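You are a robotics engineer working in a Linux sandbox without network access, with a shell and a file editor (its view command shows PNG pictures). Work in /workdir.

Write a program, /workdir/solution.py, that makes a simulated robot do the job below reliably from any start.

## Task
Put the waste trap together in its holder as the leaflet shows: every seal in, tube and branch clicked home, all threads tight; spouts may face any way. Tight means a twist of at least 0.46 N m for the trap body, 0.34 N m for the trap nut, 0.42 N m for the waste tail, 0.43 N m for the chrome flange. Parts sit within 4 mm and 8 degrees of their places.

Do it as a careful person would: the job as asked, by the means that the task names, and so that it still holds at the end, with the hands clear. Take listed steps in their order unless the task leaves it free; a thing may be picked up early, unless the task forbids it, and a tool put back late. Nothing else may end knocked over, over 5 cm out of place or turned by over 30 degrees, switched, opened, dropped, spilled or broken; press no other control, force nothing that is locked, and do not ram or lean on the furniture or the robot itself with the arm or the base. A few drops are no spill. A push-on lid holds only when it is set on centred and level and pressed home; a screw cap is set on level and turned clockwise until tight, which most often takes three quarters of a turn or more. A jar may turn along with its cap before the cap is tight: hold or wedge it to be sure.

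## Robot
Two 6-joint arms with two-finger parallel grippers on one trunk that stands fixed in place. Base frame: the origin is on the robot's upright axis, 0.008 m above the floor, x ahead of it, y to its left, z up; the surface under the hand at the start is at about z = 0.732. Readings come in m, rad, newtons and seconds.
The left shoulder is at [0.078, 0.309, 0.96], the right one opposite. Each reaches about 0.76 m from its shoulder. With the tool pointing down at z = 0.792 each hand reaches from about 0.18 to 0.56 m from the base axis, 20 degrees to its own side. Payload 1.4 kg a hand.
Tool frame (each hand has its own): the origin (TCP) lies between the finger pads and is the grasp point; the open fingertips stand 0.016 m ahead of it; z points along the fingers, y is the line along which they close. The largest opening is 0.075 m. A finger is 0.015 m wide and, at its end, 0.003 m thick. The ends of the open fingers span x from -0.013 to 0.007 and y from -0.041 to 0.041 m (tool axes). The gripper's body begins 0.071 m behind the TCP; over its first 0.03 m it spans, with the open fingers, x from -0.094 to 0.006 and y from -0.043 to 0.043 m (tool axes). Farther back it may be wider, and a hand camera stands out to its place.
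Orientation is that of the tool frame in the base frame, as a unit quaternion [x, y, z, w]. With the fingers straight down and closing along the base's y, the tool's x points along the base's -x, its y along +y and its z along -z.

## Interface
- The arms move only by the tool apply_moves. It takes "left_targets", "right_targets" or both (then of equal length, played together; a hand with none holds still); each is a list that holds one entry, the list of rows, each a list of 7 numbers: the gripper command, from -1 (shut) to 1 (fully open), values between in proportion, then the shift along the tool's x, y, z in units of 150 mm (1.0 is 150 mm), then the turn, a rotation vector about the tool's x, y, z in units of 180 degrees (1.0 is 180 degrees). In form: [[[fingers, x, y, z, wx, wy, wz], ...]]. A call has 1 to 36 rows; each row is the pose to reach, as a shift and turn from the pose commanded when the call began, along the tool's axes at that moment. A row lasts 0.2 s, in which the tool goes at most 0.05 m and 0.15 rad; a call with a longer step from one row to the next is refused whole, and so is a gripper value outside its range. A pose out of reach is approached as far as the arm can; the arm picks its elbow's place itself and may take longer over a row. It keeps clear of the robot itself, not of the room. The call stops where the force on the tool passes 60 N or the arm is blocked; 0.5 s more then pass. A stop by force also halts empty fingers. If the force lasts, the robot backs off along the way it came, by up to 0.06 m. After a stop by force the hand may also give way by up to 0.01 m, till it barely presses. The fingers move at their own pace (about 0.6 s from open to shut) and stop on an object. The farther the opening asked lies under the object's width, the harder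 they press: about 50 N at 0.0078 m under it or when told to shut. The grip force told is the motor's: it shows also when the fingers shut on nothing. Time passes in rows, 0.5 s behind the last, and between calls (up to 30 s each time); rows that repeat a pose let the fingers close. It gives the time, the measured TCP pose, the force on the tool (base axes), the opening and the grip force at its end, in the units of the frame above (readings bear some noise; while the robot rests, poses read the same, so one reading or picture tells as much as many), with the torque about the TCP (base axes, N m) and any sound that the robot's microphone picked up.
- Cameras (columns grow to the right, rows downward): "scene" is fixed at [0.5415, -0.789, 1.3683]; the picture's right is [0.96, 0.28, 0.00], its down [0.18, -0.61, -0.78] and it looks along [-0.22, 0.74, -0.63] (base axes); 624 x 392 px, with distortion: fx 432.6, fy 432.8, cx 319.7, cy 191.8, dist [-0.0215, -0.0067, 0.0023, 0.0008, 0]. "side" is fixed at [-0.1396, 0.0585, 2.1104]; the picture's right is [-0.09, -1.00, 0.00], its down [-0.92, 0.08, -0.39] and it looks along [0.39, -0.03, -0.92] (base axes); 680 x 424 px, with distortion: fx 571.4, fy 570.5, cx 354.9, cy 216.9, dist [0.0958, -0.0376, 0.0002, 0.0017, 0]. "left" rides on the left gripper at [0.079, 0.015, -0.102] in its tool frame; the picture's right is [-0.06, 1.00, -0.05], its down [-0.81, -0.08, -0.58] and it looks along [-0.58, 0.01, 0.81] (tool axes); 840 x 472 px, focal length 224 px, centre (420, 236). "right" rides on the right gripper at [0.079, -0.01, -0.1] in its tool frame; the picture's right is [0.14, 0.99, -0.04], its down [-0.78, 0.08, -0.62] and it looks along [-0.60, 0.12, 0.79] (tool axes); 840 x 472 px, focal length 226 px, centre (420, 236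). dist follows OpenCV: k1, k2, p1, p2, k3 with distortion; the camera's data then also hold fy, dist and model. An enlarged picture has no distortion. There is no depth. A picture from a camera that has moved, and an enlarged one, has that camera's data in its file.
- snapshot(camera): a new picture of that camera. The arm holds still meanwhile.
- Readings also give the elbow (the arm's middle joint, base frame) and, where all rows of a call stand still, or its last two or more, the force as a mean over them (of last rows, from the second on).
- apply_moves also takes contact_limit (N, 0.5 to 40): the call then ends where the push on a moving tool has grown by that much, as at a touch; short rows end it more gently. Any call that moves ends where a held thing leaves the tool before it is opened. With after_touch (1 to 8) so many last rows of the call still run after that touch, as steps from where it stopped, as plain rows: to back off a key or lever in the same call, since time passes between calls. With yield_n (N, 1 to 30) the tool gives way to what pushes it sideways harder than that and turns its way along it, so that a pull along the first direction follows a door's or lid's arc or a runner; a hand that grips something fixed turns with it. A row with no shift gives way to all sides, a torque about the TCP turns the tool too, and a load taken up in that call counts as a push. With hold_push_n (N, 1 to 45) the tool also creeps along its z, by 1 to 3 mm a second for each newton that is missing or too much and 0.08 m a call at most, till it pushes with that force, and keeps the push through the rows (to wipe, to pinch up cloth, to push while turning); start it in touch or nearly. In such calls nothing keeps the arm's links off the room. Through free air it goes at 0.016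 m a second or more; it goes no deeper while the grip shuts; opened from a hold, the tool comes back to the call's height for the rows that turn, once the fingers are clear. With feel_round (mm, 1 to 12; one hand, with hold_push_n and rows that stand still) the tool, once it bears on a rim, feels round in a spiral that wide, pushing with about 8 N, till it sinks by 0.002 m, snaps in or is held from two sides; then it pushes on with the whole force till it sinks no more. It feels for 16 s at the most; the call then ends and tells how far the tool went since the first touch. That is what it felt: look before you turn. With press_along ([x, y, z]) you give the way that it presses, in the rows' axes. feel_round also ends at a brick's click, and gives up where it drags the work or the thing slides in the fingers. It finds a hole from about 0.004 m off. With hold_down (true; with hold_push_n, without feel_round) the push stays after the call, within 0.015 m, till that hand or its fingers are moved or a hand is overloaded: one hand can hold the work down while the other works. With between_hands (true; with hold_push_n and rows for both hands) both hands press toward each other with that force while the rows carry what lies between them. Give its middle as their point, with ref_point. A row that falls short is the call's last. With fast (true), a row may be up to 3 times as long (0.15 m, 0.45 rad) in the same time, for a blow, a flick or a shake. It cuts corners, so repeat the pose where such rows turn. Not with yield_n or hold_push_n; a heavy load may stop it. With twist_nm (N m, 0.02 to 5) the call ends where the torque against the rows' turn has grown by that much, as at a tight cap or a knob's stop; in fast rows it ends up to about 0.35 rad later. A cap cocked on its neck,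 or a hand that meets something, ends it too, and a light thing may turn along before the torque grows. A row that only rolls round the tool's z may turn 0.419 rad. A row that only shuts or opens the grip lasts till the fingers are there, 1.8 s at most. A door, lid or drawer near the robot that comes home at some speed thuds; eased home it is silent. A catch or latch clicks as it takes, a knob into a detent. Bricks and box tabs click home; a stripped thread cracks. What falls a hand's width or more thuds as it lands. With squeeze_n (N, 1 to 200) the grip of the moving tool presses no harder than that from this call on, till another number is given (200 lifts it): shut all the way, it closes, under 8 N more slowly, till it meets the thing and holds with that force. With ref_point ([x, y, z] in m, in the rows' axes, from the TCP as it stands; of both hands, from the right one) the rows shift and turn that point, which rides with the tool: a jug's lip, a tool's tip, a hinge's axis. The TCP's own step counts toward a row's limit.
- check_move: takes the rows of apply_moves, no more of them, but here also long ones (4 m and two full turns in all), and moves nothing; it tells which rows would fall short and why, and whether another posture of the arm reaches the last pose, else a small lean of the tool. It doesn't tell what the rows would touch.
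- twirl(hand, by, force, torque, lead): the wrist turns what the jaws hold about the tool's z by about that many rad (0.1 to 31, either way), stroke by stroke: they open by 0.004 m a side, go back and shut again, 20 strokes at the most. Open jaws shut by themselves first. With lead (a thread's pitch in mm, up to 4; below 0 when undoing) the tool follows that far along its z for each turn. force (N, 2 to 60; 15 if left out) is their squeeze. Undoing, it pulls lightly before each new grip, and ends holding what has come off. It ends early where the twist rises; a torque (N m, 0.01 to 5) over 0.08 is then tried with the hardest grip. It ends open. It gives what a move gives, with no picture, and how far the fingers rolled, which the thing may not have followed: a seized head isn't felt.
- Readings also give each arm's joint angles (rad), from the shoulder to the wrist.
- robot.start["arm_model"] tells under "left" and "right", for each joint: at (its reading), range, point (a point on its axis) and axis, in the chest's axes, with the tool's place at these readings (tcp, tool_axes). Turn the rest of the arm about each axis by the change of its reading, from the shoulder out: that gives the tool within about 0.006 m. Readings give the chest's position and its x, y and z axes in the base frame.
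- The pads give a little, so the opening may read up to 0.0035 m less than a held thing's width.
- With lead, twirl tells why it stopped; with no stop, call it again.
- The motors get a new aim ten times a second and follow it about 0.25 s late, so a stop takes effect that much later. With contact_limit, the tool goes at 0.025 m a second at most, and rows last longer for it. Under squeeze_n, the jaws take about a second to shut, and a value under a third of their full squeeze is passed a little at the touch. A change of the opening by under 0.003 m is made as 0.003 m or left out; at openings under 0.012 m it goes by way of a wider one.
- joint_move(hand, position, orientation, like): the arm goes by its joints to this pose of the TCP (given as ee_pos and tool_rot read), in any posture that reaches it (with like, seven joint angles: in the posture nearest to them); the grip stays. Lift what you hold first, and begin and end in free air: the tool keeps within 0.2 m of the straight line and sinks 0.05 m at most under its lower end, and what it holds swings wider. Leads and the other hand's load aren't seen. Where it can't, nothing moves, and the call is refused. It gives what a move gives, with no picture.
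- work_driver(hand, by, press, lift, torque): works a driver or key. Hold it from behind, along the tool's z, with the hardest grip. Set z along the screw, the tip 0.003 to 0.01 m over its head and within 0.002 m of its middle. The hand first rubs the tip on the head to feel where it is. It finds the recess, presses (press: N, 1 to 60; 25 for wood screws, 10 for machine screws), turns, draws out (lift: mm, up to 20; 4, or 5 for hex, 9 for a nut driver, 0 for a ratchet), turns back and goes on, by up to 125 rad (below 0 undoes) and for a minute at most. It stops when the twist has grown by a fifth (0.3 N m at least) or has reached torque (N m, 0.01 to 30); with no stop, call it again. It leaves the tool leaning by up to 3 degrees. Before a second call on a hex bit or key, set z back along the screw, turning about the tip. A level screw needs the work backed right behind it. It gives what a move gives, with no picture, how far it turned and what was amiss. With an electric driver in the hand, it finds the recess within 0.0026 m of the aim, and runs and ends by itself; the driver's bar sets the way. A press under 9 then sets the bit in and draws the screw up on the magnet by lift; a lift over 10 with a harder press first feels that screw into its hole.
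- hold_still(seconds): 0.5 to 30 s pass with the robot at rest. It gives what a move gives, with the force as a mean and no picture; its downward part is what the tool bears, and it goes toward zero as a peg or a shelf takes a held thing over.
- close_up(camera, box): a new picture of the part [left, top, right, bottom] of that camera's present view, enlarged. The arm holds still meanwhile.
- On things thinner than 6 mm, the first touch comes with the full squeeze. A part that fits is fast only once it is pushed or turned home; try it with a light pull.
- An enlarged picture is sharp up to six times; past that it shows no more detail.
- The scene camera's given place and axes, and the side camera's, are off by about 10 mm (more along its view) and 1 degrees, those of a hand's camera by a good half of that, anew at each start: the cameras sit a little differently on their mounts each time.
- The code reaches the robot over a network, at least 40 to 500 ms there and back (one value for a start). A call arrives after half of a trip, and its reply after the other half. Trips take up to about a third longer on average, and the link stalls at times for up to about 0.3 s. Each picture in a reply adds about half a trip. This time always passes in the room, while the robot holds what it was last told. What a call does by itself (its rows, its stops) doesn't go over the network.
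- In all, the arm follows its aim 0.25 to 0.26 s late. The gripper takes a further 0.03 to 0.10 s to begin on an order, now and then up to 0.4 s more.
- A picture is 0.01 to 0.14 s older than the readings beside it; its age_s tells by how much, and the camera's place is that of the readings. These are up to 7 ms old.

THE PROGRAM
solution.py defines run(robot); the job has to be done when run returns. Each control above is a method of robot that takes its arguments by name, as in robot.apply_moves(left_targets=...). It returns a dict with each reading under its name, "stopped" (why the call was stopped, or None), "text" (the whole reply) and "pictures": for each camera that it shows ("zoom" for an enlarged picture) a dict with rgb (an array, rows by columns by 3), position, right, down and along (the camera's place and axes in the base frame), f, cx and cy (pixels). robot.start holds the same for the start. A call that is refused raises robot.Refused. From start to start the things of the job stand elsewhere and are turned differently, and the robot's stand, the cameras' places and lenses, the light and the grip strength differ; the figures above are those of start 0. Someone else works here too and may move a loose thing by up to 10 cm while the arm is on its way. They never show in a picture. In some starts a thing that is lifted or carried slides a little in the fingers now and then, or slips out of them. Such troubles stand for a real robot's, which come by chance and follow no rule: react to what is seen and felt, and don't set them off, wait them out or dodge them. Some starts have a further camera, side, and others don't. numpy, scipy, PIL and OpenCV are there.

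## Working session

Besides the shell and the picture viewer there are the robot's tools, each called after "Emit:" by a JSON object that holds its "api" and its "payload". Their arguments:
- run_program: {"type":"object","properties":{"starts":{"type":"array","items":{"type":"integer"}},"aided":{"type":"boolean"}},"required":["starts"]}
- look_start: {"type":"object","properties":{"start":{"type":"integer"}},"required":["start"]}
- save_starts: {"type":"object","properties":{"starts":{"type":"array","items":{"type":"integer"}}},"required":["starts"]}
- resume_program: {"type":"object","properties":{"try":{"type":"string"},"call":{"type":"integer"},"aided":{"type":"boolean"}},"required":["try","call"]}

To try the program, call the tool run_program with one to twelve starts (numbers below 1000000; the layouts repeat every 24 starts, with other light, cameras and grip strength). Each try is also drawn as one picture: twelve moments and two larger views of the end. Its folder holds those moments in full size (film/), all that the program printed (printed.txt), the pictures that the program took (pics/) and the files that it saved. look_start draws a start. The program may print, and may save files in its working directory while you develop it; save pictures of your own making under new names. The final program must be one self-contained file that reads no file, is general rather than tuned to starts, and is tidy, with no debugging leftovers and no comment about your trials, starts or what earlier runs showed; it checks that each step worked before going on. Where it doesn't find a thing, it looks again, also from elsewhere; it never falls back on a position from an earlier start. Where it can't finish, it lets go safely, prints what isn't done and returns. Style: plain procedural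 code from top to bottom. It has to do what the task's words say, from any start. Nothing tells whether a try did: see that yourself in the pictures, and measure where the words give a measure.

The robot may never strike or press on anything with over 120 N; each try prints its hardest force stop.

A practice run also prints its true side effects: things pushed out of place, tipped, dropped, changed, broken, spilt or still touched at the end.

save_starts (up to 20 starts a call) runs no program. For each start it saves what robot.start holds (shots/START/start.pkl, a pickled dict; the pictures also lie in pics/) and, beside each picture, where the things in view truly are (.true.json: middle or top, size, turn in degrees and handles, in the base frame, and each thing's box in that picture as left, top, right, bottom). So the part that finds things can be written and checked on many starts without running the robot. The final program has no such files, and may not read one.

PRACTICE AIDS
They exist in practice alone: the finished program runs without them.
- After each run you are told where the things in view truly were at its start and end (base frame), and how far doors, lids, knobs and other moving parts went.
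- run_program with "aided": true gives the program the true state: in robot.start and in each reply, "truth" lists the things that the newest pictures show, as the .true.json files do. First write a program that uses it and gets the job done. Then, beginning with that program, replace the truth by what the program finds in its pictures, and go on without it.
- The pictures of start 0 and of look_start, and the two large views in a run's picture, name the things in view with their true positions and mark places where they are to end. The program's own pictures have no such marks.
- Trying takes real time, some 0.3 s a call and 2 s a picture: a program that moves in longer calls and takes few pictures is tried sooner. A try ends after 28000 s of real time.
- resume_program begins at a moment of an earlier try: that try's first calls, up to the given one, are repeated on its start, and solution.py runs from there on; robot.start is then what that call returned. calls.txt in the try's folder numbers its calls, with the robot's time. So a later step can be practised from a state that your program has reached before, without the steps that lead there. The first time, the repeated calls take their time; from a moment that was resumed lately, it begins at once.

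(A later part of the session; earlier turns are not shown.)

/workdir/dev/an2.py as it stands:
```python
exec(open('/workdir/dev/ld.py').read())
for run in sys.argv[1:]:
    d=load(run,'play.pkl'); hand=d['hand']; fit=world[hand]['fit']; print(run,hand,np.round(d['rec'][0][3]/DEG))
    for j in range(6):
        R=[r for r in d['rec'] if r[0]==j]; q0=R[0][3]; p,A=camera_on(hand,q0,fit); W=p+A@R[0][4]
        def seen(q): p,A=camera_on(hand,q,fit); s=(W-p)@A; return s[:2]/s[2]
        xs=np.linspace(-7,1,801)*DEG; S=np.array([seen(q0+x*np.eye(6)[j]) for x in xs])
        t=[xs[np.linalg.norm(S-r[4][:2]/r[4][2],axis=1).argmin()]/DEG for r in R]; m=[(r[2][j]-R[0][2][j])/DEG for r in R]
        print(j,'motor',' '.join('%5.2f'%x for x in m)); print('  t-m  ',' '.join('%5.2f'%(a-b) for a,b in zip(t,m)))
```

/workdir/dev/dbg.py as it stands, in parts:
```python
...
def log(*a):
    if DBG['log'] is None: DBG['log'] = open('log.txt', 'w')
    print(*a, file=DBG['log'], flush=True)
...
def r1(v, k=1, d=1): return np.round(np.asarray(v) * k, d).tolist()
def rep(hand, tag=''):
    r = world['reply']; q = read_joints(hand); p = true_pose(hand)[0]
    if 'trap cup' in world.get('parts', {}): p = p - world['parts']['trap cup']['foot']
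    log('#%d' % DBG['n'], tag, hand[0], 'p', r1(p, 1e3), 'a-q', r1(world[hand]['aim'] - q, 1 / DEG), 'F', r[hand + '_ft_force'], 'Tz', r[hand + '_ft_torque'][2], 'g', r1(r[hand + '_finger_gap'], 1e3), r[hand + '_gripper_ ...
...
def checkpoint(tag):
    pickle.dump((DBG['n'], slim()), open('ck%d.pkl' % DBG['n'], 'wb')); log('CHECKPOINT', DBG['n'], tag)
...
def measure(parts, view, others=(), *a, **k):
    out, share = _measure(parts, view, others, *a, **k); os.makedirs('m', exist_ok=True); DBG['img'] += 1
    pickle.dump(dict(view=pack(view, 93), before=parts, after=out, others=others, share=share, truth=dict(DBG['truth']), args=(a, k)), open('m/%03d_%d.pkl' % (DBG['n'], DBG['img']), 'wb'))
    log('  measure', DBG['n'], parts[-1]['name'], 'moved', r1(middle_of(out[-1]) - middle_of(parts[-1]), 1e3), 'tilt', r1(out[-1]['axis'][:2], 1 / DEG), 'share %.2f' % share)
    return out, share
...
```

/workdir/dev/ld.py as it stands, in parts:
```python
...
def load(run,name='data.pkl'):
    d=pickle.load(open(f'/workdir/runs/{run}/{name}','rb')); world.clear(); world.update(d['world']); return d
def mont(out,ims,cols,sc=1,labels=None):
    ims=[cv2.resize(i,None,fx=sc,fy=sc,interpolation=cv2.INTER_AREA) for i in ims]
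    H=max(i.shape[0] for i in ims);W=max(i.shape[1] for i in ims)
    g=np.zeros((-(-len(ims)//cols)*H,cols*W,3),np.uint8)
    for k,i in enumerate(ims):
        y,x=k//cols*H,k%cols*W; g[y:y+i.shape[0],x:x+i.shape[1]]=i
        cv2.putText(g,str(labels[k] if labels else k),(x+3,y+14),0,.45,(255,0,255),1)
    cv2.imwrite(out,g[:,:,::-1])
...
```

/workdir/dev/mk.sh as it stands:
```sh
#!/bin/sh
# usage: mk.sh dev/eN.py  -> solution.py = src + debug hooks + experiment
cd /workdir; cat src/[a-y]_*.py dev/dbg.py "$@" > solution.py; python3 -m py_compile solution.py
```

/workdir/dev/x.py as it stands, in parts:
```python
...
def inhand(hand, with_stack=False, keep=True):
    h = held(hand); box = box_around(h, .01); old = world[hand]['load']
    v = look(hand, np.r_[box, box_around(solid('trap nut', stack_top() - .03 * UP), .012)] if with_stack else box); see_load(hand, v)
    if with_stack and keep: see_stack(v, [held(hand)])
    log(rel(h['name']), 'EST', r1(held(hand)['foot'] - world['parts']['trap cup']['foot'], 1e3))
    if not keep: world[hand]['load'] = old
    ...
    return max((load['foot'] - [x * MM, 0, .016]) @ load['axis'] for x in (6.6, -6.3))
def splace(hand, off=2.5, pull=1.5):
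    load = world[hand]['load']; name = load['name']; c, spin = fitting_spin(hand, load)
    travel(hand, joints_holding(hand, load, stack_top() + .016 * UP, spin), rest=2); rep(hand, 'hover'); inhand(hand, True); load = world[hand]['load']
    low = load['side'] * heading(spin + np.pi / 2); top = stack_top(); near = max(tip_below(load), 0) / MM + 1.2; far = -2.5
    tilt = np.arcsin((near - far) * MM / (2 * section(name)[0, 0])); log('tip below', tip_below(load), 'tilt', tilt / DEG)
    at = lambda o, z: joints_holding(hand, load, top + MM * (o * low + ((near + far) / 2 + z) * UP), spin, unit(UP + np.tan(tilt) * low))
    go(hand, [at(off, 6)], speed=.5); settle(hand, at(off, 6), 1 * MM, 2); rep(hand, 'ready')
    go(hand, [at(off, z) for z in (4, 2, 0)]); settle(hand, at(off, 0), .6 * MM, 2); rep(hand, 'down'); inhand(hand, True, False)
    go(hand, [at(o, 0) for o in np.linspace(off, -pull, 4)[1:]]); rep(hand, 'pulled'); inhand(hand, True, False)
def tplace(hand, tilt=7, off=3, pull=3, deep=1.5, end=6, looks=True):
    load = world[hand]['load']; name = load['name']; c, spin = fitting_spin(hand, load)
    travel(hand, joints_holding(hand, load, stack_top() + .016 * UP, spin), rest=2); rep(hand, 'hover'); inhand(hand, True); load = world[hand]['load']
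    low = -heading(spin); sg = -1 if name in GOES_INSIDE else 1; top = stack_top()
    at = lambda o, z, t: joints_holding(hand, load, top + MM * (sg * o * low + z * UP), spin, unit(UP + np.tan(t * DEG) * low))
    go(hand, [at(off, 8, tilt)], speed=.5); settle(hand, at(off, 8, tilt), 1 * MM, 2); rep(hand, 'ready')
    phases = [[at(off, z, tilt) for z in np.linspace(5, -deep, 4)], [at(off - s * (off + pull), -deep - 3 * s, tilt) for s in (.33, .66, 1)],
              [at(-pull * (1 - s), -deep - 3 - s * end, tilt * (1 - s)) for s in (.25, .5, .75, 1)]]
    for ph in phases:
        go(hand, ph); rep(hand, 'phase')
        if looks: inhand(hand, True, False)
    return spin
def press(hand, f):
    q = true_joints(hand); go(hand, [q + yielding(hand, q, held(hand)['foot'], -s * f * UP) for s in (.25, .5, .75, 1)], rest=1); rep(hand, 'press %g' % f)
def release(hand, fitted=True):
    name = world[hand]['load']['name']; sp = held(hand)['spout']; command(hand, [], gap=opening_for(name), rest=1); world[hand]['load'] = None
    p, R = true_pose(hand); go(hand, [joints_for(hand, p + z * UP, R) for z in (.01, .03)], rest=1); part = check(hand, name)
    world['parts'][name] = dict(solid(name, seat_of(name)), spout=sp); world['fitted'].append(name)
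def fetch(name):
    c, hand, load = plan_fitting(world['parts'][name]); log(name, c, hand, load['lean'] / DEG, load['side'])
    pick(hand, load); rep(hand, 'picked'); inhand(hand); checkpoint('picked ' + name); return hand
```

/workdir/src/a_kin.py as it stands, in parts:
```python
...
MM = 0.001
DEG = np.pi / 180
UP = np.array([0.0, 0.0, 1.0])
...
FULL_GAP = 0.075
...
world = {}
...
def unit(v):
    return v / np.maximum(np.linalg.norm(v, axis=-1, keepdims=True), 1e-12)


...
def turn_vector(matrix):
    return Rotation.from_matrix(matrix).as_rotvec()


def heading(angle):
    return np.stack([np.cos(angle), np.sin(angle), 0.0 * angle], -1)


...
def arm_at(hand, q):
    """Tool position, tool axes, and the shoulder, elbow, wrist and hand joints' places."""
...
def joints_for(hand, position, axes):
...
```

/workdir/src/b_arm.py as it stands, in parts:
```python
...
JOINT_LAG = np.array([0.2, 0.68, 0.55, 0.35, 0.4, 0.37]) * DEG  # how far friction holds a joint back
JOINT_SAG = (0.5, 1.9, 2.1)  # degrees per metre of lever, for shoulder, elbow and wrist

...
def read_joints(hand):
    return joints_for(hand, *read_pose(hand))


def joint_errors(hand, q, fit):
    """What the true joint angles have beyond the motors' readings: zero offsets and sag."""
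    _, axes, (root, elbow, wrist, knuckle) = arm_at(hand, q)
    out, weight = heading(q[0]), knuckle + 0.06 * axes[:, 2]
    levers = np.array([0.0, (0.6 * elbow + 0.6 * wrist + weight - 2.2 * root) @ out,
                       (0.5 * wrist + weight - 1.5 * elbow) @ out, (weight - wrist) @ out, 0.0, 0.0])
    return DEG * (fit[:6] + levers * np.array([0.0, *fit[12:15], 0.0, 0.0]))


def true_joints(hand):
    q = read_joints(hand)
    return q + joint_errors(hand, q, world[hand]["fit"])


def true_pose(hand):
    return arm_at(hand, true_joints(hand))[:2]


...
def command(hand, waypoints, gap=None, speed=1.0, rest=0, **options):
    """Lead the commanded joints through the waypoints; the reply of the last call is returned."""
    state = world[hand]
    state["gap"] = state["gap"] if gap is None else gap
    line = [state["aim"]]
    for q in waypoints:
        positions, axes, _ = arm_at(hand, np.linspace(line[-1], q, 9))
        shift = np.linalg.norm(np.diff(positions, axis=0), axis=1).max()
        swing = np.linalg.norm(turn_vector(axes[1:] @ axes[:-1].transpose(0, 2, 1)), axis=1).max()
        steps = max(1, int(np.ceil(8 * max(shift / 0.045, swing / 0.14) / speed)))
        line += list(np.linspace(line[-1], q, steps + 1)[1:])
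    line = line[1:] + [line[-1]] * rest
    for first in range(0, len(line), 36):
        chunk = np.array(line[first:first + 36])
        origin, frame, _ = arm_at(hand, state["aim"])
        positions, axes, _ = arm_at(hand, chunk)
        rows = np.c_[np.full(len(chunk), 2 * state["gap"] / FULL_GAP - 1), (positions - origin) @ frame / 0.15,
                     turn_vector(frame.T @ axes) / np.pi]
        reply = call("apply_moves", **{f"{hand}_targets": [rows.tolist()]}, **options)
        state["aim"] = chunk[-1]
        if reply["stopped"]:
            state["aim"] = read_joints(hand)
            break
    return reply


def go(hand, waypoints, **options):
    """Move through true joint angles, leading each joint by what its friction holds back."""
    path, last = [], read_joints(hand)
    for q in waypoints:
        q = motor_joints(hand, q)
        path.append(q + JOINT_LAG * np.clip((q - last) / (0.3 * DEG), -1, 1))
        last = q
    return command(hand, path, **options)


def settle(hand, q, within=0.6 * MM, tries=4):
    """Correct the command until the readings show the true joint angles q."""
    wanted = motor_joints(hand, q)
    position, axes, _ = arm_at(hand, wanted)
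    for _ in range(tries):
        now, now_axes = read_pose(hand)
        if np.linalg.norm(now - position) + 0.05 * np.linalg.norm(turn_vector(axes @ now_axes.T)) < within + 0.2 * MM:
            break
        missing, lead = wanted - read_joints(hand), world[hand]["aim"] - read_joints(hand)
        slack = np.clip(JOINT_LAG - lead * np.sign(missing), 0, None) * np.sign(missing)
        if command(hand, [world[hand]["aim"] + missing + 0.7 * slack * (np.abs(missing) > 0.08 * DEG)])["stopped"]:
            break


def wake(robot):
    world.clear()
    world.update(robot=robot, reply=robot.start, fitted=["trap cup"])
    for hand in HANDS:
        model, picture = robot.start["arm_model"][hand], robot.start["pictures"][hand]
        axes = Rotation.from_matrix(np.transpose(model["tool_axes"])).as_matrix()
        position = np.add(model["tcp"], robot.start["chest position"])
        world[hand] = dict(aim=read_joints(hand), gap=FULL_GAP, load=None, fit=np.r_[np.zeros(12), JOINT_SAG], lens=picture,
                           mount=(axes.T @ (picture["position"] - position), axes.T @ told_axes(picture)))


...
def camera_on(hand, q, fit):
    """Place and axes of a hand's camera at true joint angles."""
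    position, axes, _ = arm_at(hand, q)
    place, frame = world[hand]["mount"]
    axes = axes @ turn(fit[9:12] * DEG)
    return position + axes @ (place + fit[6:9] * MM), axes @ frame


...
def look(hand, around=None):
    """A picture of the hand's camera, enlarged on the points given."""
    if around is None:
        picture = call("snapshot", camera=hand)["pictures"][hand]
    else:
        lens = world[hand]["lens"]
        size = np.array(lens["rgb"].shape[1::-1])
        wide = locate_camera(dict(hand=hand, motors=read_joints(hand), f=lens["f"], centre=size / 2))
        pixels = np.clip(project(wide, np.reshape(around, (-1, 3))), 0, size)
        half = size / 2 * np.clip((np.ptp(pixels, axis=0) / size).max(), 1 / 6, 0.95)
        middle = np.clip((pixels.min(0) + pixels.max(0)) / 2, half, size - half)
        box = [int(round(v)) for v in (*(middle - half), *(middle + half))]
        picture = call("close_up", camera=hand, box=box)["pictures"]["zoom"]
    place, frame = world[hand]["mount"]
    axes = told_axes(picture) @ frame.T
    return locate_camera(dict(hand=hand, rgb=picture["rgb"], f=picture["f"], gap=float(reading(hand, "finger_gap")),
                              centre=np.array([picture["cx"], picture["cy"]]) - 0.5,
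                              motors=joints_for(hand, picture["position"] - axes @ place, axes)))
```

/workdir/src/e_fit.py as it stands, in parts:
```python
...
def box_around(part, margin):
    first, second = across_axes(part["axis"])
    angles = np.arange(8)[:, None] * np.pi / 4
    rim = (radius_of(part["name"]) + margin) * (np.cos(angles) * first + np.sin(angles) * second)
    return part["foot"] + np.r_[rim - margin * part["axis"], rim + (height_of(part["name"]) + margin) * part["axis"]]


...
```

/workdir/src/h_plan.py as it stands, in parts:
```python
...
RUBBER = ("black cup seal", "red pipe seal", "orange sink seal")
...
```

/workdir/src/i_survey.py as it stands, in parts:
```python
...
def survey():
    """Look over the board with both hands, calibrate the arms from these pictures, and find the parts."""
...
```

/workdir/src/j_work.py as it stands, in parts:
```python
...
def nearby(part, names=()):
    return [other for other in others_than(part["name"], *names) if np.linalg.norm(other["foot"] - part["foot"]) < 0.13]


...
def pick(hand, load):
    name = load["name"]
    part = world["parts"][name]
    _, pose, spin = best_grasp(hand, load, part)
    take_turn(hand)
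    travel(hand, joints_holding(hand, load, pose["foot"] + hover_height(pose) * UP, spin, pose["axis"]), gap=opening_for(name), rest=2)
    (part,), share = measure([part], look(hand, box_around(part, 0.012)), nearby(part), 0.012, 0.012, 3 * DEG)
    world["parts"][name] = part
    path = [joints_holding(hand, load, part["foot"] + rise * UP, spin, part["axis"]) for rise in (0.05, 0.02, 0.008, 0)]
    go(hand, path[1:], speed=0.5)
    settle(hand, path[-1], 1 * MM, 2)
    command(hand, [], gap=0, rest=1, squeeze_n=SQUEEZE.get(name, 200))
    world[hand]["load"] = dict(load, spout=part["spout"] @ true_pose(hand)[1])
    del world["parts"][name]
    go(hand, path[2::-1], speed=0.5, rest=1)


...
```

Emit:
{"api": "run_program", "payload": {"starts": [0,1,2], "aided": true}}

```text
start 0: the program ran to its end; ended at 287 s after 245 calls; force stops 0; side effects: none; picture: runs/017_start0/film.png
truly, at the start (base frame, m): black cup seal middle [0.354, 0.116, 0.753], turned -95.0 degrees; red pipe seal middle [0.469, 0.196, 0.753], turned -106.0 degrees; yellow slip ring middle [0.292, -0.231, 0.753], turned -83.0 degrees; blue washer middle [0.368, -0.338, 0.753], turned 91.0 degrees; overflow collar middle [0.471, -0.38, 0.753], turned -71.0 degrees; orange sink seal middle [0.379, 0.215, 0.754], turned -108.0 degrees; basin stopper middle [0.462, 0.126, 0.757], turned 157.0 degrees; trap body middle [0.453, -0.124, 0.775], turned -47.0 degrees; dip tube middle [0.563, 0.231, 0.759], turned -1.0 degrees; trap nut middle [0.309, -0.168, 0.755], turned -14.0 degrees; hose branch middle [0.526, 0.086, 0.771], turned -9.0 degrees; waste tail middle [0.463, 0.345, 0.764], turned -130.0 degrees; chrome flange middle [0.352, -0.079, 0.757], turned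 10.0 degrees; trap cup middle [0.459, -0.029, 0.769], turned -101.0 degrees; green work board middle [0.417, -0.021, 0.745], turned -101.0 degrees; numbered head middle [0.643, 0.528, 0.841], turned -101.0 degrees
truly, at the end (base frame, m): black cup seal middle [0.354, 0.116, 0.753], turned -95.0 degrees; red pipe seal middle [0.469, 0.196, 0.753], turned -106.0 degrees; yellow slip ring middle [0.292, -0.231, 0.753], turned -83.0 degrees; blue washer middle [0.368, -0.338, 0.753], turned 91.0 degrees; overflow collar middle [0.471, -0.38, 0.753], turned -71.0 degrees; orange sink seal middle [0.379, 0.215, 0.754], turned -108.0 degrees; basin stopper middle [0.462, 0.126, 0.757], turned 157.0 degrees; trap body middle [0.453, -0.124, 0.775], turned -47.0 degrees; dip tube middle [0.563, 0.231, 0.759], turned -1.0 degrees; trap nut middle [0.309, -0.168, 0.755], turned -14.0 degrees; hose branch middle [0.526, 0.086, 0.771], turned -9.0 degrees; waste tail middle [0.463, 0.345, 0.764], turned -130.0 degrees; chrome flange middle [0.352, -0.079, 0.757], turned 10.0 degrees; trap cup middle [0.459, -0.029, 0.769], turned -101.0 degrees; green work board middle [0.417, -0.021, 0.745], turned -101.0 degrees; leaflet middle [0.711, -0.079, 0.865], turned -100.0 degrees

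start 1: the program ran to its end; ended at 274 s after 245 calls; force stops 0; side effects: none; picture: runs/017_start1/film.png
truly, at the start (base frame, m): black cup seal middle [0.468, 0.067, 0.757], turned -88.0 degrees; red pipe seal middle [0.575, 0.152, 0.757], turned -90.0 degrees; yellow slip ring middle [0.414, -0.285, 0.757], turned 69.0 degrees; blue washer middle [0.5, -0.389, 0.757], turned 98.0 degrees; overflow collar middle [0.577, -0.43, 0.757], turned -177.0 degrees; orange sink seal middle [0.478, 0.164, 0.758], turned -114.0 degrees; basin stopper middle [0.664, 0.26, 0.761], turned -2.0 degrees; trap body middle [0.398, 0.0, 0.779], turned 30.0 degrees; dip tube middle [0.725, 0.091, 0.763], turned -132.0 degrees; trap nut middle [0.577, -0.224, 0.759], turned -39.0 degrees; hose branch middle [0.406, -0.149, 0.775], turned -70.0 degrees; waste tail middle [0.546, 0.283, 0.768], turned -39.0 degrees; chrome flange middle [0.342, -0.351, 0.761], turned -30.0 degrees; green work board middle [0.535, -0.071, 0.749], turned -98.0 degrees; trap cup middle [0.577, -0.078, 0.773], turned -98.0 degrees
truly, at the end (base frame, m): black cup seal middle [0.468, 0.067, 0.757], turned -88.0 degrees; red pipe seal middle [0.575, 0.152, 0.757], turned -90.0 degrees; yellow slip ring middle [0.414, -0.285, 0.757], turned 69.0 degrees; blue washer middle [0.5, -0.389, 0.757], turned 98.0 degrees; overflow collar middle [0.577, -0.43, 0.757], turned -177.0 degrees; orange sink seal middle [0.478, 0.164, 0.758], turned -114.0 degrees; basin stopper middle [0.664, 0.26, 0.761], turned -2.0 degrees; trap body middle [0.398, 0.0, 0.779], turned 30.0 degrees; dip tube middle [0.725, 0.091, 0.763], turned -132.0 degrees; trap nut middle [0.577, -0.224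, 0.759], turned -39.0 degrees; hose branch middle [0.406, -0.149, 0.775], turned -70.0 degrees; waste tail middle [0.546, 0.283, 0.768], turned -39.0 degrees; chrome flange middle [0.342, -0.351, 0.761], turned -30.0 degrees; trap cup middle [0.577, -0.078, 0.773], turned -98.0 degrees; green work board middle [0.535, -0.071, 0.749], turned -98.0 degrees; leaflet middle [0.832, -0.115, 0.869], turned -98.0 degrees

start 2: the program ran to its end; ended at 268 s after 246 calls; force stops 0; side effects: none; picture: runs/017_start2/film.png
truly, at the start (base frame, m): black cup seal middle [0.288, 0.15, 0.752], turned -68.0 degrees; red pipe seal middle [0.369, -0.192, 0.754], turned -83.0 degrees; yellow slip ring middle [0.361, 0.271, 0.752], turned 104.0 degrees; blue washer middle [0.485, -0.26, 0.752], turned 115.0 degrees; overflow collar middle [0.554, 0.019, 0.752], turned 3.0 degrees; orange sink seal middle [0.271, 0.249, 0.753], turned -65.0 degrees; basin stopper middle [0.346, 0.323, 0.756], turned 172.0 degrees; trap body middle [0.444, -0.068, 0.775], turned 38.0 degrees; dip tube middle [0.421, 0.227, 0.758], turned -69.0 degrees; trap nut middle [0.486, -0.149, 0.754], turned 29.0 degrees; hose branch middle [0.483, 0.36, 0.77], turned -131.0 degrees; waste tail middle [0.36, 0.169, 0.763], turned -79.0 degrees; chrome flange middle [0.284, 0.056, 0.756], turned 3.0 degrees; trap cup middle [0.447, 0.058, 0.768], turned -77.0 degrees; green work board middle [0.405, 0.049, 0.745], turned -77.0 degrees; leaflet middle [0.696, 0.074, 0.864], turned -78.0 degrees
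truly, at the end (base frame, m): black cup seal middle [0.288, 0.15, 0.752], turned -68.0 degrees; red pipe seal middle [0.369, -0.192, 0.754], turned -83.0 degrees; yellow slip ring middle [0.361, 0.271, 0.752], turned 104.0 degrees; blue washer middle [0.485, -0.26, 0.752], turned 115.0 degrees; overflow collar middle [0.554, 0.019, 0.752], turned 3.0 degrees; orange sink seal middle [0.271, 0.249, 0.753], turned -65.0 degrees; basin stopper middle [0.346, 0.323, 0.756], turned 172.0 degrees; trap body middle [0.444, -0.068, 0.775], turned 38.0 degrees; dip tube middle [0.421, 0.227, 0.758], turned -69.0 degrees; trap nut middle [0.486, -0.149, 0.754], turned 29.0 degrees; hose branch middle [0.483, 0.36, 0.77], turned -131.0 degrees; waste tail middle [0.36, 0.169, 0.763], turned -79.0 degrees; chrome flange middle [0.284, 0.056, 0.756], turned 3.0 degrees; trap cup middle [0.447, 0.058, 0.768], turned -77.0 degrees; green work board middle [0.405, 0.049, 0.745], turned -77.0 degrees; leaflet middle [0.696, 0.074, 0.864], turned -78.0 degrees
```

```bash
cd /workdir && python3 dev/an2.py 017_start0 017_start1 017_start2
```

```text
017_start0 right [36. 38. 84. 33.  1. -2.]
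0 motor  0.00 -0.69 -1.10 -1.79 -2.22 -2.69 -3.38 -4.62 -4.21 -3.65 -3.20 -2.68 -2.21 -1.43 -0.30
  t-m    0.00  0.31  0.20  0.20  0.18  0.18  0.17  0.11 -0.19 -0.16 -0.16 -0.15 -0.13 -0.12 -0.06
1 motor  0.00 -0.06 -0.07 -0.09 -0.41 -0.92 -1.78 -2.97 -2.89 -2.90 -2.87 -2.52 -1.96 -1.29 -0.19
  t-m    0.00  0.15  0.27  0.13  0.13  0.17  0.20  0.23  0.09  0.09  0.04  0.06  0.01  0.15  0.30
2 motor  0.00 -0.09 -0.34 -0.71 -0.99 -1.84 -2.20 -3.58 -3.34 -3.29 -2.88 -1.87 -1.64 -1.08  0.14
  t-m    0.00 -0.05 -0.19 -0.20 -0.40 -0.40 -0.37 -0.37 -0.66 -0.68 -0.55 -0.62 -0.71 -0.73 -0.62
3 motor  0.00 -0.75 -0.91 -1.26 -1.61 -1.92 -2.72 -4.20 -3.67 -3.68 -3.30 -2.87 -1.77 -1.22 -0.09
  t-m    0.00 -0.47 -0.78 -0.90 -0.89 -1.01 -1.05 -0.97 -0.95 -0.95 -0.93 -0.93 -0.92 -0.93 -0.97
4 motor  0.00 -0.41 -0.40 -1.16 -1.68 -2.14 -2.75 -3.83 -3.63 -3.16 -2.68 -2.24 -1.65 -1.09 -0.14
  t-m    0.00  0.13  0.10  0.11  0.13  0.07  0.13  0.14  0.06  0.01 -0.01 -0.03 -0.05 -0.05 -0.06
5 motor  0.00 -0.08 -0.46 -0.90 -1.44 -1.78 -2.65 -3.98 -3.70 -3.49 -2.81 -2.33 -1.74 -1.28  0.10
  t-m    0.00 -1.04 -0.98 -1.48 -1.48 -1.47 -1.50 -1.50 -1.54 -1.63 -1.66 -1.64 -1.61 -1.60 -1.64
017_start1 right [27. 59. 48. 49. -2.  4.]
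0 motor  0.00 -0.51 -1.09 -1.57 -2.20 -2.67 -3.35 -4.90 -4.45 -3.82 -3.34 -2.71 -2.24 -1.57 -0.33
  t-m    0.00  0.33  0.29  0.32  0.31  0.31  0.30  0.29 -0.05 -0.03 -0.01  0.01 -0.02  0.02 -0.03
1 motor  0.00  0.10  0.03 -0.04 -0.01  0.03 -0.03 -1.56 -1.61 -1.55 -1.57 -1.53 -0.86 -0.53  0.84
  t-m    0.00 -0.30 -0.35 -0.97 -0.98 -1.05 -1.09 -1.19 -1.05 -1.03 -0.66 -0.70 -0.86 -0.82 -1.11
2 motor  0.00 -1.29 -1.72 -2.40 -4.06 -3.94 -3.63 -5.25 -5.17 -4.20 -4.04 -2.41 -2.04 -1.41  0.48
  t-m    0.00 -0.22  0.07 -0.07  0.48  0.21 -0.23  0.09  0.01 -0.46 -0.29 -0.75 -1.04 -0.88 -1.26
3 motor  0.00  0.66  0.32  0.02 -0.79 -1.23 -1.87 -3.70 -3.26 -2.80 -2.33 -1.96 -1.53 -0.34  1.05
  t-m    0.00 -2.94 -2.90 -2.85 -2.83 -3.25 -3.22 -2.97 -2.29 -1.77 -1.86 -1.92 -1.94 -2.55 -3.44
4 motor  0.00 -0.05 -0.39 -1.05 -1.18 -1.84 -2.42 -3.72 -3.42 -3.29 -2.74 -2.02 -1.92 -1.07  0.13
  t-m    0.00  0.04  0.11  0.14  0.15  0.16  0.10  0.12 -0.01 -0.03 -0.05 -0.10 -0.04 -0.10 -0.11
5 motor  0.00 -0.24 -0.66 -1.07 -1.62 -2.26 -2.87 -4.46 -4.31 -3.72 -3.29 -2.71 -2.14 -1.57 -0.24
  t-m    0.00 -0.38 -0.37 -0.35 -0.36 -0.38 -1.43 -1.41 -1.49 -1.64 -1.91 -1.89 -1.91 -1.93 -1.93
017_start2 left [-30.  30.  97.  28.   2.  -4.]
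0 motor  0.00 -0.28 -0.77 -1.25 -1.62 -2.06 -2.78 -4.08 -3.65 -3.12 -2.59 -2.18 -1.71 -1.21  0.15
  t-m    0.00  0.30  0.32  0.33  0.30  0.34  0.32  0.31 -0.03 -0.04 -0.04 -0.04  0.00  0.01  0.04
1 motor  0.00 -0.05 -0.07 -0.10 -0.58 -1.03 -1.79 -3.47 -3.40 -3.37 -3.10 -2.54 -2.05 -1.35  0.00
  t-m    0.00 -0.03 -0.04 -0.18 -0.22 -0.24 -0.36 -0.28 -0.20 -0.23 -0.19 -0.16 -0.12 -0.23 -0.25
2 motor  0.00 -0.04 -0.48 -1.15 -1.50 -2.20 -2.91 -3.97 -3.90 -3.40 -3.01 -2.50 -1.69 -1.52 -0.17
  t-m    0.00 -0.03 -0.28 -0.24 -0.24 -0.22 -0.23 -0.18 -0.23 -0.28 -0.30 -0.28 -0.37 -0.37 -0.28
3 motor  0.00 -0.10 -0.69 -1.09 -1.54 -2.14 -2.53 -4.51 -3.90 -3.33 -3.34 -2.62 -1.86 -1.27 -0.08
  t-m    0.00 -1.27 -1.18 -1.20 -1.16 -1.17 -1.19 -1.10 -1.15 -1.05 -1.02 -0.97 -1.06 -0.99 -1.00
4 motor  0.00 -0.20 -0.68 -1.23 -1.82 -1.79 -2.95 -4.21 -4.08 -3.59 -3.28 -2.85 -2.05 -1.33  0.15
  t-m    0.00  0.10  0.15  0.16  0.19  0.15  0.20  0.23  0.11  0.01  0.04  0.02  0.00 -0.14 -0.01
5 motor  0.00 -0.22 -0.64 -0.64 -1.50 -1.77 -2.66 -3.89 -3.67 -3.60 -3.13 -2.44 -2.02 -1.54  0.18
  t-m    0.00  0.07 -0.25 -0.25 -0.72 -0.72 -0.77 -0.73 -0.82 -0.84 -0.87 -0.87 -0.94 -0.96 -1.08
```

```bash
cd /workdir && cat > dev/an2.py <<'EOF'
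exec(open('/workdir/dev/ld.py').read())
for run in sys.argv[1:]:
    d=load(run,'play.pkl'); hand=d['hand']; fit=world[hand]['fit']; print(run,hand,np.round(d['rec'][0][3]/DEG))
    W=[]
    for r in d['rec']: p,A=camera_on(hand,r[3],fit); W.append(p+A@r[4])
    W=np.array(W); W-=W.mean(0); line=unit(A@r[4]); side=unit(np.cross(UP,line)); E=W@np.transpose([side,np.cross(line,side),line])*1e3
    for j in range(6):
        print(j,'side',' '.join('%4.1f'%x for x in E[15*j:15*j+15,0]),'| up',' '.join('%4.1f'%x for x in E[15*j:15*j+15,1]),'| dsd %.1f'%E[15*j:15*j+15,2].std())
EOF
python3 dev/an2.py 017_start0 017_start1 017_start2
```

```text
017_start0 right [36. 38. 84. 33.  1. -2.]
0 side  1.8 -0.5 -0.5 -0.6 -0.4 -0.6 -0.7 -0.4  2.1  2.1  2.2  2.3  2.3  1.9  2.4 | up -0.4 -0.6 -0.6 -0.3 -0.4 -0.5 -0.8 -0.5 -0.4 -0.3 -0.4 -0.4 -0.1 -0.4 -0.4 | dsd 0.1
1 side -0.6 -0.6 -0.7 -0.6 -0.7 -0.4 -0.1 -0.5  0.1 -0.4  0.1  0.3  0.1  0.6  0.2 | up -0.5 -0.2  0.2  0.1  0.3  0.2  0.3  0.5 -0.1 -0.4 -0.4 -0.6 -0.6 -0.5 -0.3 | dsd 0.2
2 side -0.4 -0.6 -0.6 -0.5 -0.3 -0.2  0.5  0.5  0.2 -0.1 -0.1 -0.5 -0.1  0.3 -0.2 | up  0.3  0.4  0.5  0.6  0.4  0.2  0.4  0.4 -0.1 -0.4  0.0 -0.1  0.0 -0.1  0.0 | dsd 0.1
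3 side -0.1 -0.2 -0.3 -0.6 -0.6 -0.5 -0.3 -0.2 -0.4 -0.4 -0.5 -0.5 -0.4 -0.3  0.2 | up  0.4  0.0  0.3  0.1  0.1  0.2  0.3 -0.0  0.1  0.1  0.0  0.1 -0.1  0.1  0.1 | dsd 0.1
4 side  0.3  0.1 -0.6 -0.5 -0.4 -1.0 -0.7 -1.1 -0.1 -0.2  0.2 -0.3 -0.0  0.3  0.9 | up  0.4  0.1 -0.1  0.2  0.2  0.3 -0.0  0.0  0.2  0.1  0.0  0.2 -0.1  0.3  0.3 | dsd 0.1
5 side -0.2  0.2 -0.4  0.4 -0.1  0.0  0.0 -0.0 -0.2 -0.1  1.0  0.2  0.2 -0.3 -0.1 | up  0.2  0.1  0.0  0.3  0.2  0.2  0.2  0.0  0.1  0.2  0.1  0.1 -0.0  0.1  0.1 | dsd 0.1
017_start1 right [27. 59. 48. 49. -2.  4.]
0 side  2.7 -0.7 -0.4 -0.6 -0.6 -0.7 -0.6 -0.6  2.7  2.6  2.4  2.3  2.7  2.5  2.9 | up -0.2 -0.1 -0.2 -0.6 -0.3 -0.4 -0.3 -0.3 -0.5 -0.6 -0.6 -0.6 -0.4 -0.6 -0.4 | dsd 0.2
1 side -0.8 -0.6 -0.7 -0.6 -0.6 -0.7 -0.7 -0.3 -0.3 -0.6 -0.6 -0.4 -0.1 -0.5 -0.1 | up -0.4  0.0  0.0  0.2  0.0  0.1  0.4  0.6  0.1  0.2 -0.3 -0.5 -0.3 -0.6 -0.6 | dsd 0.2
2 side  0.4  0.1 -0.0 -0.2  0.1 -0.2 -0.3 -0.3 -0.3 -0.3 -0.4 -0.3 -0.2  0.2 -0.1 | up  0.4  0.3  0.4  0.2  0.2  0.4  0.2  0.4  0.2 -0.1  0.1 -0.1 -0.0  0.1  0.3 | dsd 0.1
3 side -0.1 -0.2 -0.4 -0.1  0.0 -0.2  0.2 -0.3 -0.3 -0.2 -0.4  0.3  0.2  0.4  0.5 | up  0.3  0.3  0.2  0.1  0.2  0.1  0.4 -0.1  0.0  0.0  0.2  0.0  0.1  0.2 -0.1 | dsd 0.2
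4 side  1.3 -0.2 -0.3 -0.3 -0.7 -0.4 -0.9 -0.7 -0.3  0.2 -0.2  0.1  0.5 -0.0  0.3 | up -0.2 -0.2  0.1 -0.1 -0.1 -0.0 -0.0  0.0 -0.0  0.0  0.1  0.0  0.1  0.2  0.1 | dsd 0.1
5 side -0.1 -0.5 -0.6 -0.8 -0.5 -0.8 -0.3 -0.4 -0.4 -0.3 -0.3 -0.1  0.0 -0.1 -0.0 | up  0.1  0.3  0.2  0.3  0.2  0.3  0.2  0.2  0.1  0.3 -0.0  0.0  0.3  0.1 -0.2 | dsd 0.1
017_start2 left [-30.  30.  97.  28.   2.  -4.]
0 side  1.9 -0.3 -0.7 -0.7 -0.6 -0.9 -0.7 -0.8  1.8  2.0  2.1  2.1  2.0  2.1  2.1 | up -0.3 -0.5 -0.4 -0.5 -0.6 -0.3 -0.4 -0.4 -0.5 -0.6 -0.7 -0.7 -0.6 -0.5 -0.7 | dsd 0.1
1 side -0.7 -0.6 -0.5 -0.6 -0.1 -0.5 -0.5 -0.4 -0.6 -0.7 -0.6 -0.6 -0.5 -0.4  0.6 | up -0.3  0.2  0.2  0.6  0.5  0.5  0.5 -0.0 -0.2 -0.5 -0.7 -0.3 -0.3 -1.6 -0.9 | dsd 0.3
2 side -0.5 -0.3  0.1 -0.2  0.0  0.2 -0.1 -0.1 -0.6 -0.5 -0.5 -0.2 -0.3 -0.5 -0.2 | up  0.7  0.8  0.5  0.3  0.2  0.2  0.1  0.2 -0.0 -0.0 -0.1 -0.0  0.2 -0.1  0.4 | dsd 0.1
3 side -0.2  0.0 -0.1 -0.3 -0.2  0.1 -0.4 -0.7 -0.4 -0.2 -0.3 -0.3  0.1 -0.2 -0.2 | up  0.4  0.5  0.3  0.3  0.1  0.1  0.2 -0.0  0.1  0.0  0.1  0.0  0.2  0.1  0.2 | dsd 0.1
4 side  1.2 -0.2 -0.1 -0.1  0.2 -0.6 -0.1  0.4  1.4  0.9  1.3  1.1  0.7  0.9  0.2 | up  0.2  0.3  0.2  0.2  0.2  0.2  0.1  0.0  0.2  0.4 -0.0  0.3 -0.1  0.1  0.1 | dsd 0.1
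5 side -0.4 -0.8 -0.3 -0.3 -0.6 -0.5  0.2 -0.3 -0.3 -0.2  0.1 -0.3 -0.3 -0.3 -0.4 | up  0.2  0.0  0.3  0.3  0.2  0.1  0.2 -0.1  0.0  0.0  0.1  0.1  0.1  0.1  0.2 | dsd 0.1
```

```bash
cd /workdir && cat > dev/an2.py <<'EOF'
exec(open('/workdir/dev/ld.py').read())
from scipy.optimize import least_squares
ims=[]
for run in sys.argv[1:]:
    d=load(run,'play.pkl'); hand=d['hand']; fit=world[hand]['fit']; R=d['rec']
    a0=world[hand]['aim']-2.5*DEG*np.eye(6)[5]
    L=np.array([(a0+r[1]*DEG*np.eye(6)[r[0]]-r[2])/DEG for r in R])
    def res(x):
        W=[]
        for r,l in zip(R,L):
            p,A=camera_on(hand,r[3]-DEG*x*l,fit); W.append(p+A@r[4])
        W=np.array(W); W-=W.mean(0); line=unit(A@r[4]); side=unit(np.cross(UP,line)); return W@np.transpose([side,np.cross(line,side),line])*1e3
    E=res(np.zeros(6)); s=least_squares(lambda x:np.r_[res(x).ravel(),x],np.zeros(6),loss='soft_l1',f_scale=.3); print(run,s.x,E.std(0),res(s.x).std(0))
    F=np.array([r[6] for r in R])@heading(R[0][3][0]+np.pi/2)
    for X,Y in ((L[:,0]*300,E[:,0]),(F*80,E[:,0]),(L[:,4]*150,E[:,0]),(L[:,1]*80,E[:,1])):
        im=np.full((200,300,3),255,np.uint8); im[100]=200; im[:,150]=200
        for x,y,r in zip(X,Y,R): cv2.circle(im,(int(150+x),int(100-30*y)),2,(255,0,0) if r[0]==0 else (0,0,255) if r[0]==4 else (0,0,0),-1)
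        ims.append(im)
mont('dev/a.png',ims,4)
EOF
python3 dev/an2.py 017_start0 017_start1 017_start2
```

```text
017_start0 [ 0.544  0.056  0.039  0.02   0.319 -0.028] [0.765 0.308 0.178] [0.504 0.13  0.128]
017_start1 [0.449 0.047 0.043 0.051 0.15  0.085] [0.887 0.282 0.218] [0.503 0.137 0.139]
017_start2 [ 0.441  0.074  0.027  0.021  0.436 -0.146] [0.778 0.381 0.197] [0.423 0.187 0.124]
```

View /workdir/dev/a.png

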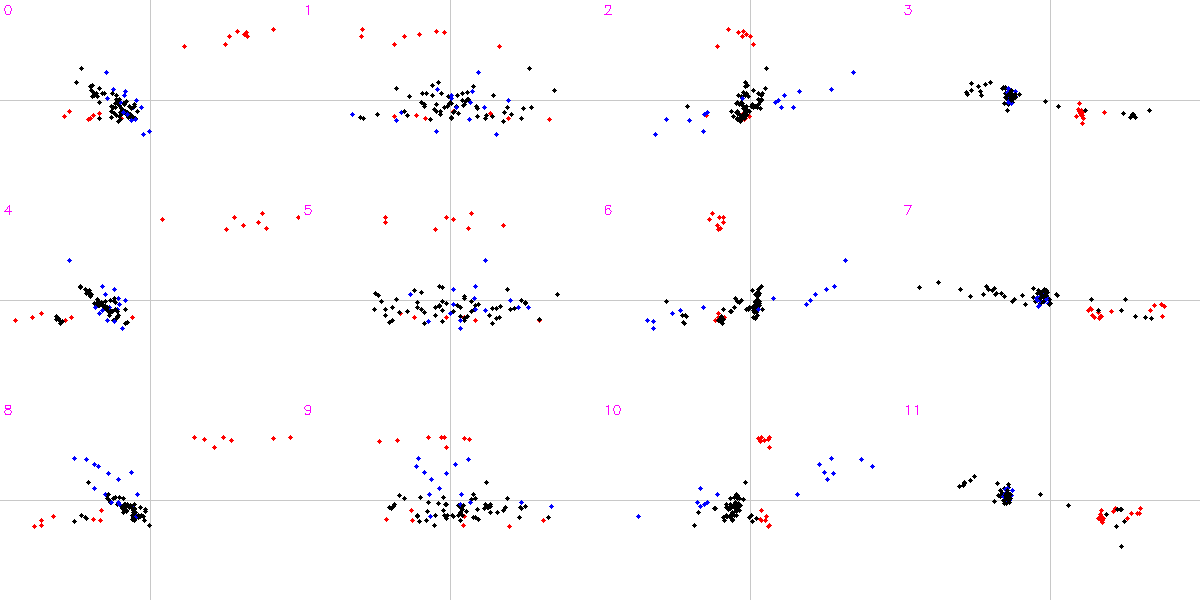

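```bash
cd /workdir && python3 - <<'EOF'
import re
s=open('src/b_arm.py').read()
s=s.replace('''JOINT_SAG = (''','''JOINT_PLAY = np.array([0.17, 0, 0, 0, 0, 0]) * DEG  # how far a link that gravity does not load trails its motor
JOINT_SAG = (''')
s=s.replace('''def true_joints(hand):
    q = read_joints(hand)
''','''def true_joints(hand):
    q = read_joints(hand) - play_taken(hand)
''')
s=s.replace('''def joint_errors(''','''def play_taken(hand):
    return world[hand]["play"]


def joint_errors(''')
s=s.replace('''        state["aim"] = chunk[-1]
''','''        for aim in chunk:
            lead = state["lead"] + aim - state["aim"]
            state.update(aim=aim, lead=np.clip(lead, -JOINT_LAG, JOINT_LAG))
            state["play"] = np.clip(state["play"] + lead - state["lead"], -JOINT_PLAY, JOINT_PLAY)
''')
s=s.replace('''    path, last = [], read_joints(hand)
''','''    path, last = [], read_joints(hand) - play_taken(hand)
''').replace("q + JOINT_LAG * np.clip((q - last) / (0.3 * DEG), -1, 1)","q + (JOINT_LAG + JOINT_PLAY) * np.clip((q - last) / (0.2 * DEG), -1, 1)")
s=s[:s.index('def settle')]+'''def settle(hand, q, within=0.6 * MM, tries=4):
    """Correct the command until the readings show the true joint angles q."""
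    position, axes, _ = arm_at(hand, q)
    for _ in range(tries):
        now, now_axes = true_pose(hand)
        if np.linalg.norm(now - position) + 0.05 * np.linalg.norm(turn_vector(axes @ now_axes.T)) < within + 0.2 * MM:
            break
        missing, lead = q - true_joints(hand), world[hand]["aim"] - read_joints(hand) + play_taken(hand)
        slack = np.clip(JOINT_LAG + JOINT_PLAY - lead * np.sign(missing), 0, None) * np.sign(missing)
        if command(hand, [world[hand]["aim"] + missing + 0.8 * slack * (np.abs(missing) > 0.08 * DEG)])["stopped"]:
            break


'''+s[s.index('def wake'):]
s=s.replace('dict(aim=read_joints(hand), gap=FULL_GAP, load=None, fit','dict(aim=read_joints(hand), lead=0.0, play=0.0, gap=FULL_GAP, load=None,\n                           fit')
s=s.replace('''motors=joints_for(hand, picture["position"] - axes @ place, axes)))''','''motors=joints_for(hand, picture["position"] - axes @ place, axes) - play_taken(hand)))''')
s=s.replace('''def play_taken(hand):
    return world[hand]["play"]


''','').replace('play_taken(hand)','world[hand]["play"]')
open('src/b_arm.py','w').write(s)
s=open('dev/x.py').read().replace('off=2.5, pull=1.5','off=3, pull=3'); open('dev/x.py','w').write(s)
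s=open('src/j_work.py').read().replace('''    command(hand, [], gap=0, rest=1, squeeze''','''    if name in RUBBER: measure([part], look(hand, box_around(part, 0.012)), nearby(part), 0.008, 0.008, 3 * DEG); rep(hand, 'at grasp'); log(r1(arm_at(hand, path[-1])[0] - true_pose(hand)[0], 1e3))
    command(hand, [], gap=0, rest=1, squeeze'''); open('src/j_work.py','w').write(s)
EOF
cat > dev/e6.py <<'EOF'
def run(robot):
    wake(robot); survey(); checkpoint('survey')
    hand = fetch('black cup seal'); splace(hand); release(hand); checkpoint('seal placed')
    hand = fetch('trap body'); spin = tplace(hand, off=3.5, pull=4); world['spin'] = spin; checkpoint('body on')
    press(hand, 6); inhand(hand, True, False)
EOF
dev/mk.sh dev/x.py dev/e6.py
```

```text
(no output)
```

Emit:
{"api": "run_program", "payload": {"starts": [0], "aided": true}}

```text
start 0: the program ran to its end; ended at 207 s after 104 calls; force stops 0; side effects: st body is still touched; picture: runs/018_start0/film.png
truly, at the start (base frame, m): black cup seal middle [0.354, 0.116, 0.753], turned -95.0 degrees; red pipe seal middle [0.469, 0.196, 0.753], turned -106.0 degrees; yellow slip ring middle [0.292, -0.231, 0.753], turned -83.0 degrees; blue washer middle [0.368, -0.338, 0.753], turned 91.0 degrees; overflow collar middle [0.471, -0.38, 0.753], turned -71.0 degrees; orange sink seal middle [0.379, 0.215, 0.754], turned -108.0 degrees; basin stopper middle [0.462, 0.126, 0.757], turned 157.0 degrees; trap body middle [0.453, -0.124, 0.775], turned -47.0 degrees; dip tube middle [0.563, 0.231, 0.759], turned -1.0 degrees; trap nut middle [0.309, -0.168, 0.755], turned -14.0 degrees; hose branch middle [0.526, 0.086, 0.771], turned -9.0 degrees; waste tail middle [0.463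, 0.345, 0.764], turned -130.0 degrees; chrome flange middle [0.352, -0.079, 0.757], turned 10.0 degrees; trap cup middle [0.459, -0.029, 0.769], turned -101.0 degrees; green work board middle [0.417, -0.021, 0.745], turned -101.0 degrees; numbered head middle [0.643, 0.528, 0.841], turned -101.0 degrees
truly, at the end (base frame, m): black cup seal middle [0.461, -0.026, 0.792], turned -140.0 degrees; red pipe seal middle [0.469, 0.196, 0.753], turned -106.0 degrees; yellow slip ring middle [0.291, -0.232, 0.753], turned -83.0 degrees; blue washer middle [0.368, -0.338, 0.753], turned 91.0 degrees; overflow collar middle [0.471, -0.381, 0.753], turned -71.0 degrees; orange sink seal middle [0.378, 0.215, 0.754], turned -108.0 degrees; basin stopper middle [0.462, 0.126, 0.757], turned 157.0 degrees; trap body middle [0.467, -0.026, 0.831], turned 1.0 degrees; dip tube middle [0.564, 0.232, 0.759], turned 51.0 degrees; trap nut middle [0.309, -0.168, 0.755], turned -14.0 degrees; hose branch middle [0.526, 0.086, 0.771], turned -9.0 degrees; waste tail middle [0.463, 0.345, 0.764], turned -130.0 degrees; chrome flange middle [0.352, -0.079, 0.757], turned 10.0 degrees; trap cup middle [0.46, -0.028, 0.771], turned -101.0 degrees; green work board middle [0.417, -0.021, 0.745], turned -101.0 degrees; leaflet middle [0.711, -0.079, 0.865], turned -100.0 degrees
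```

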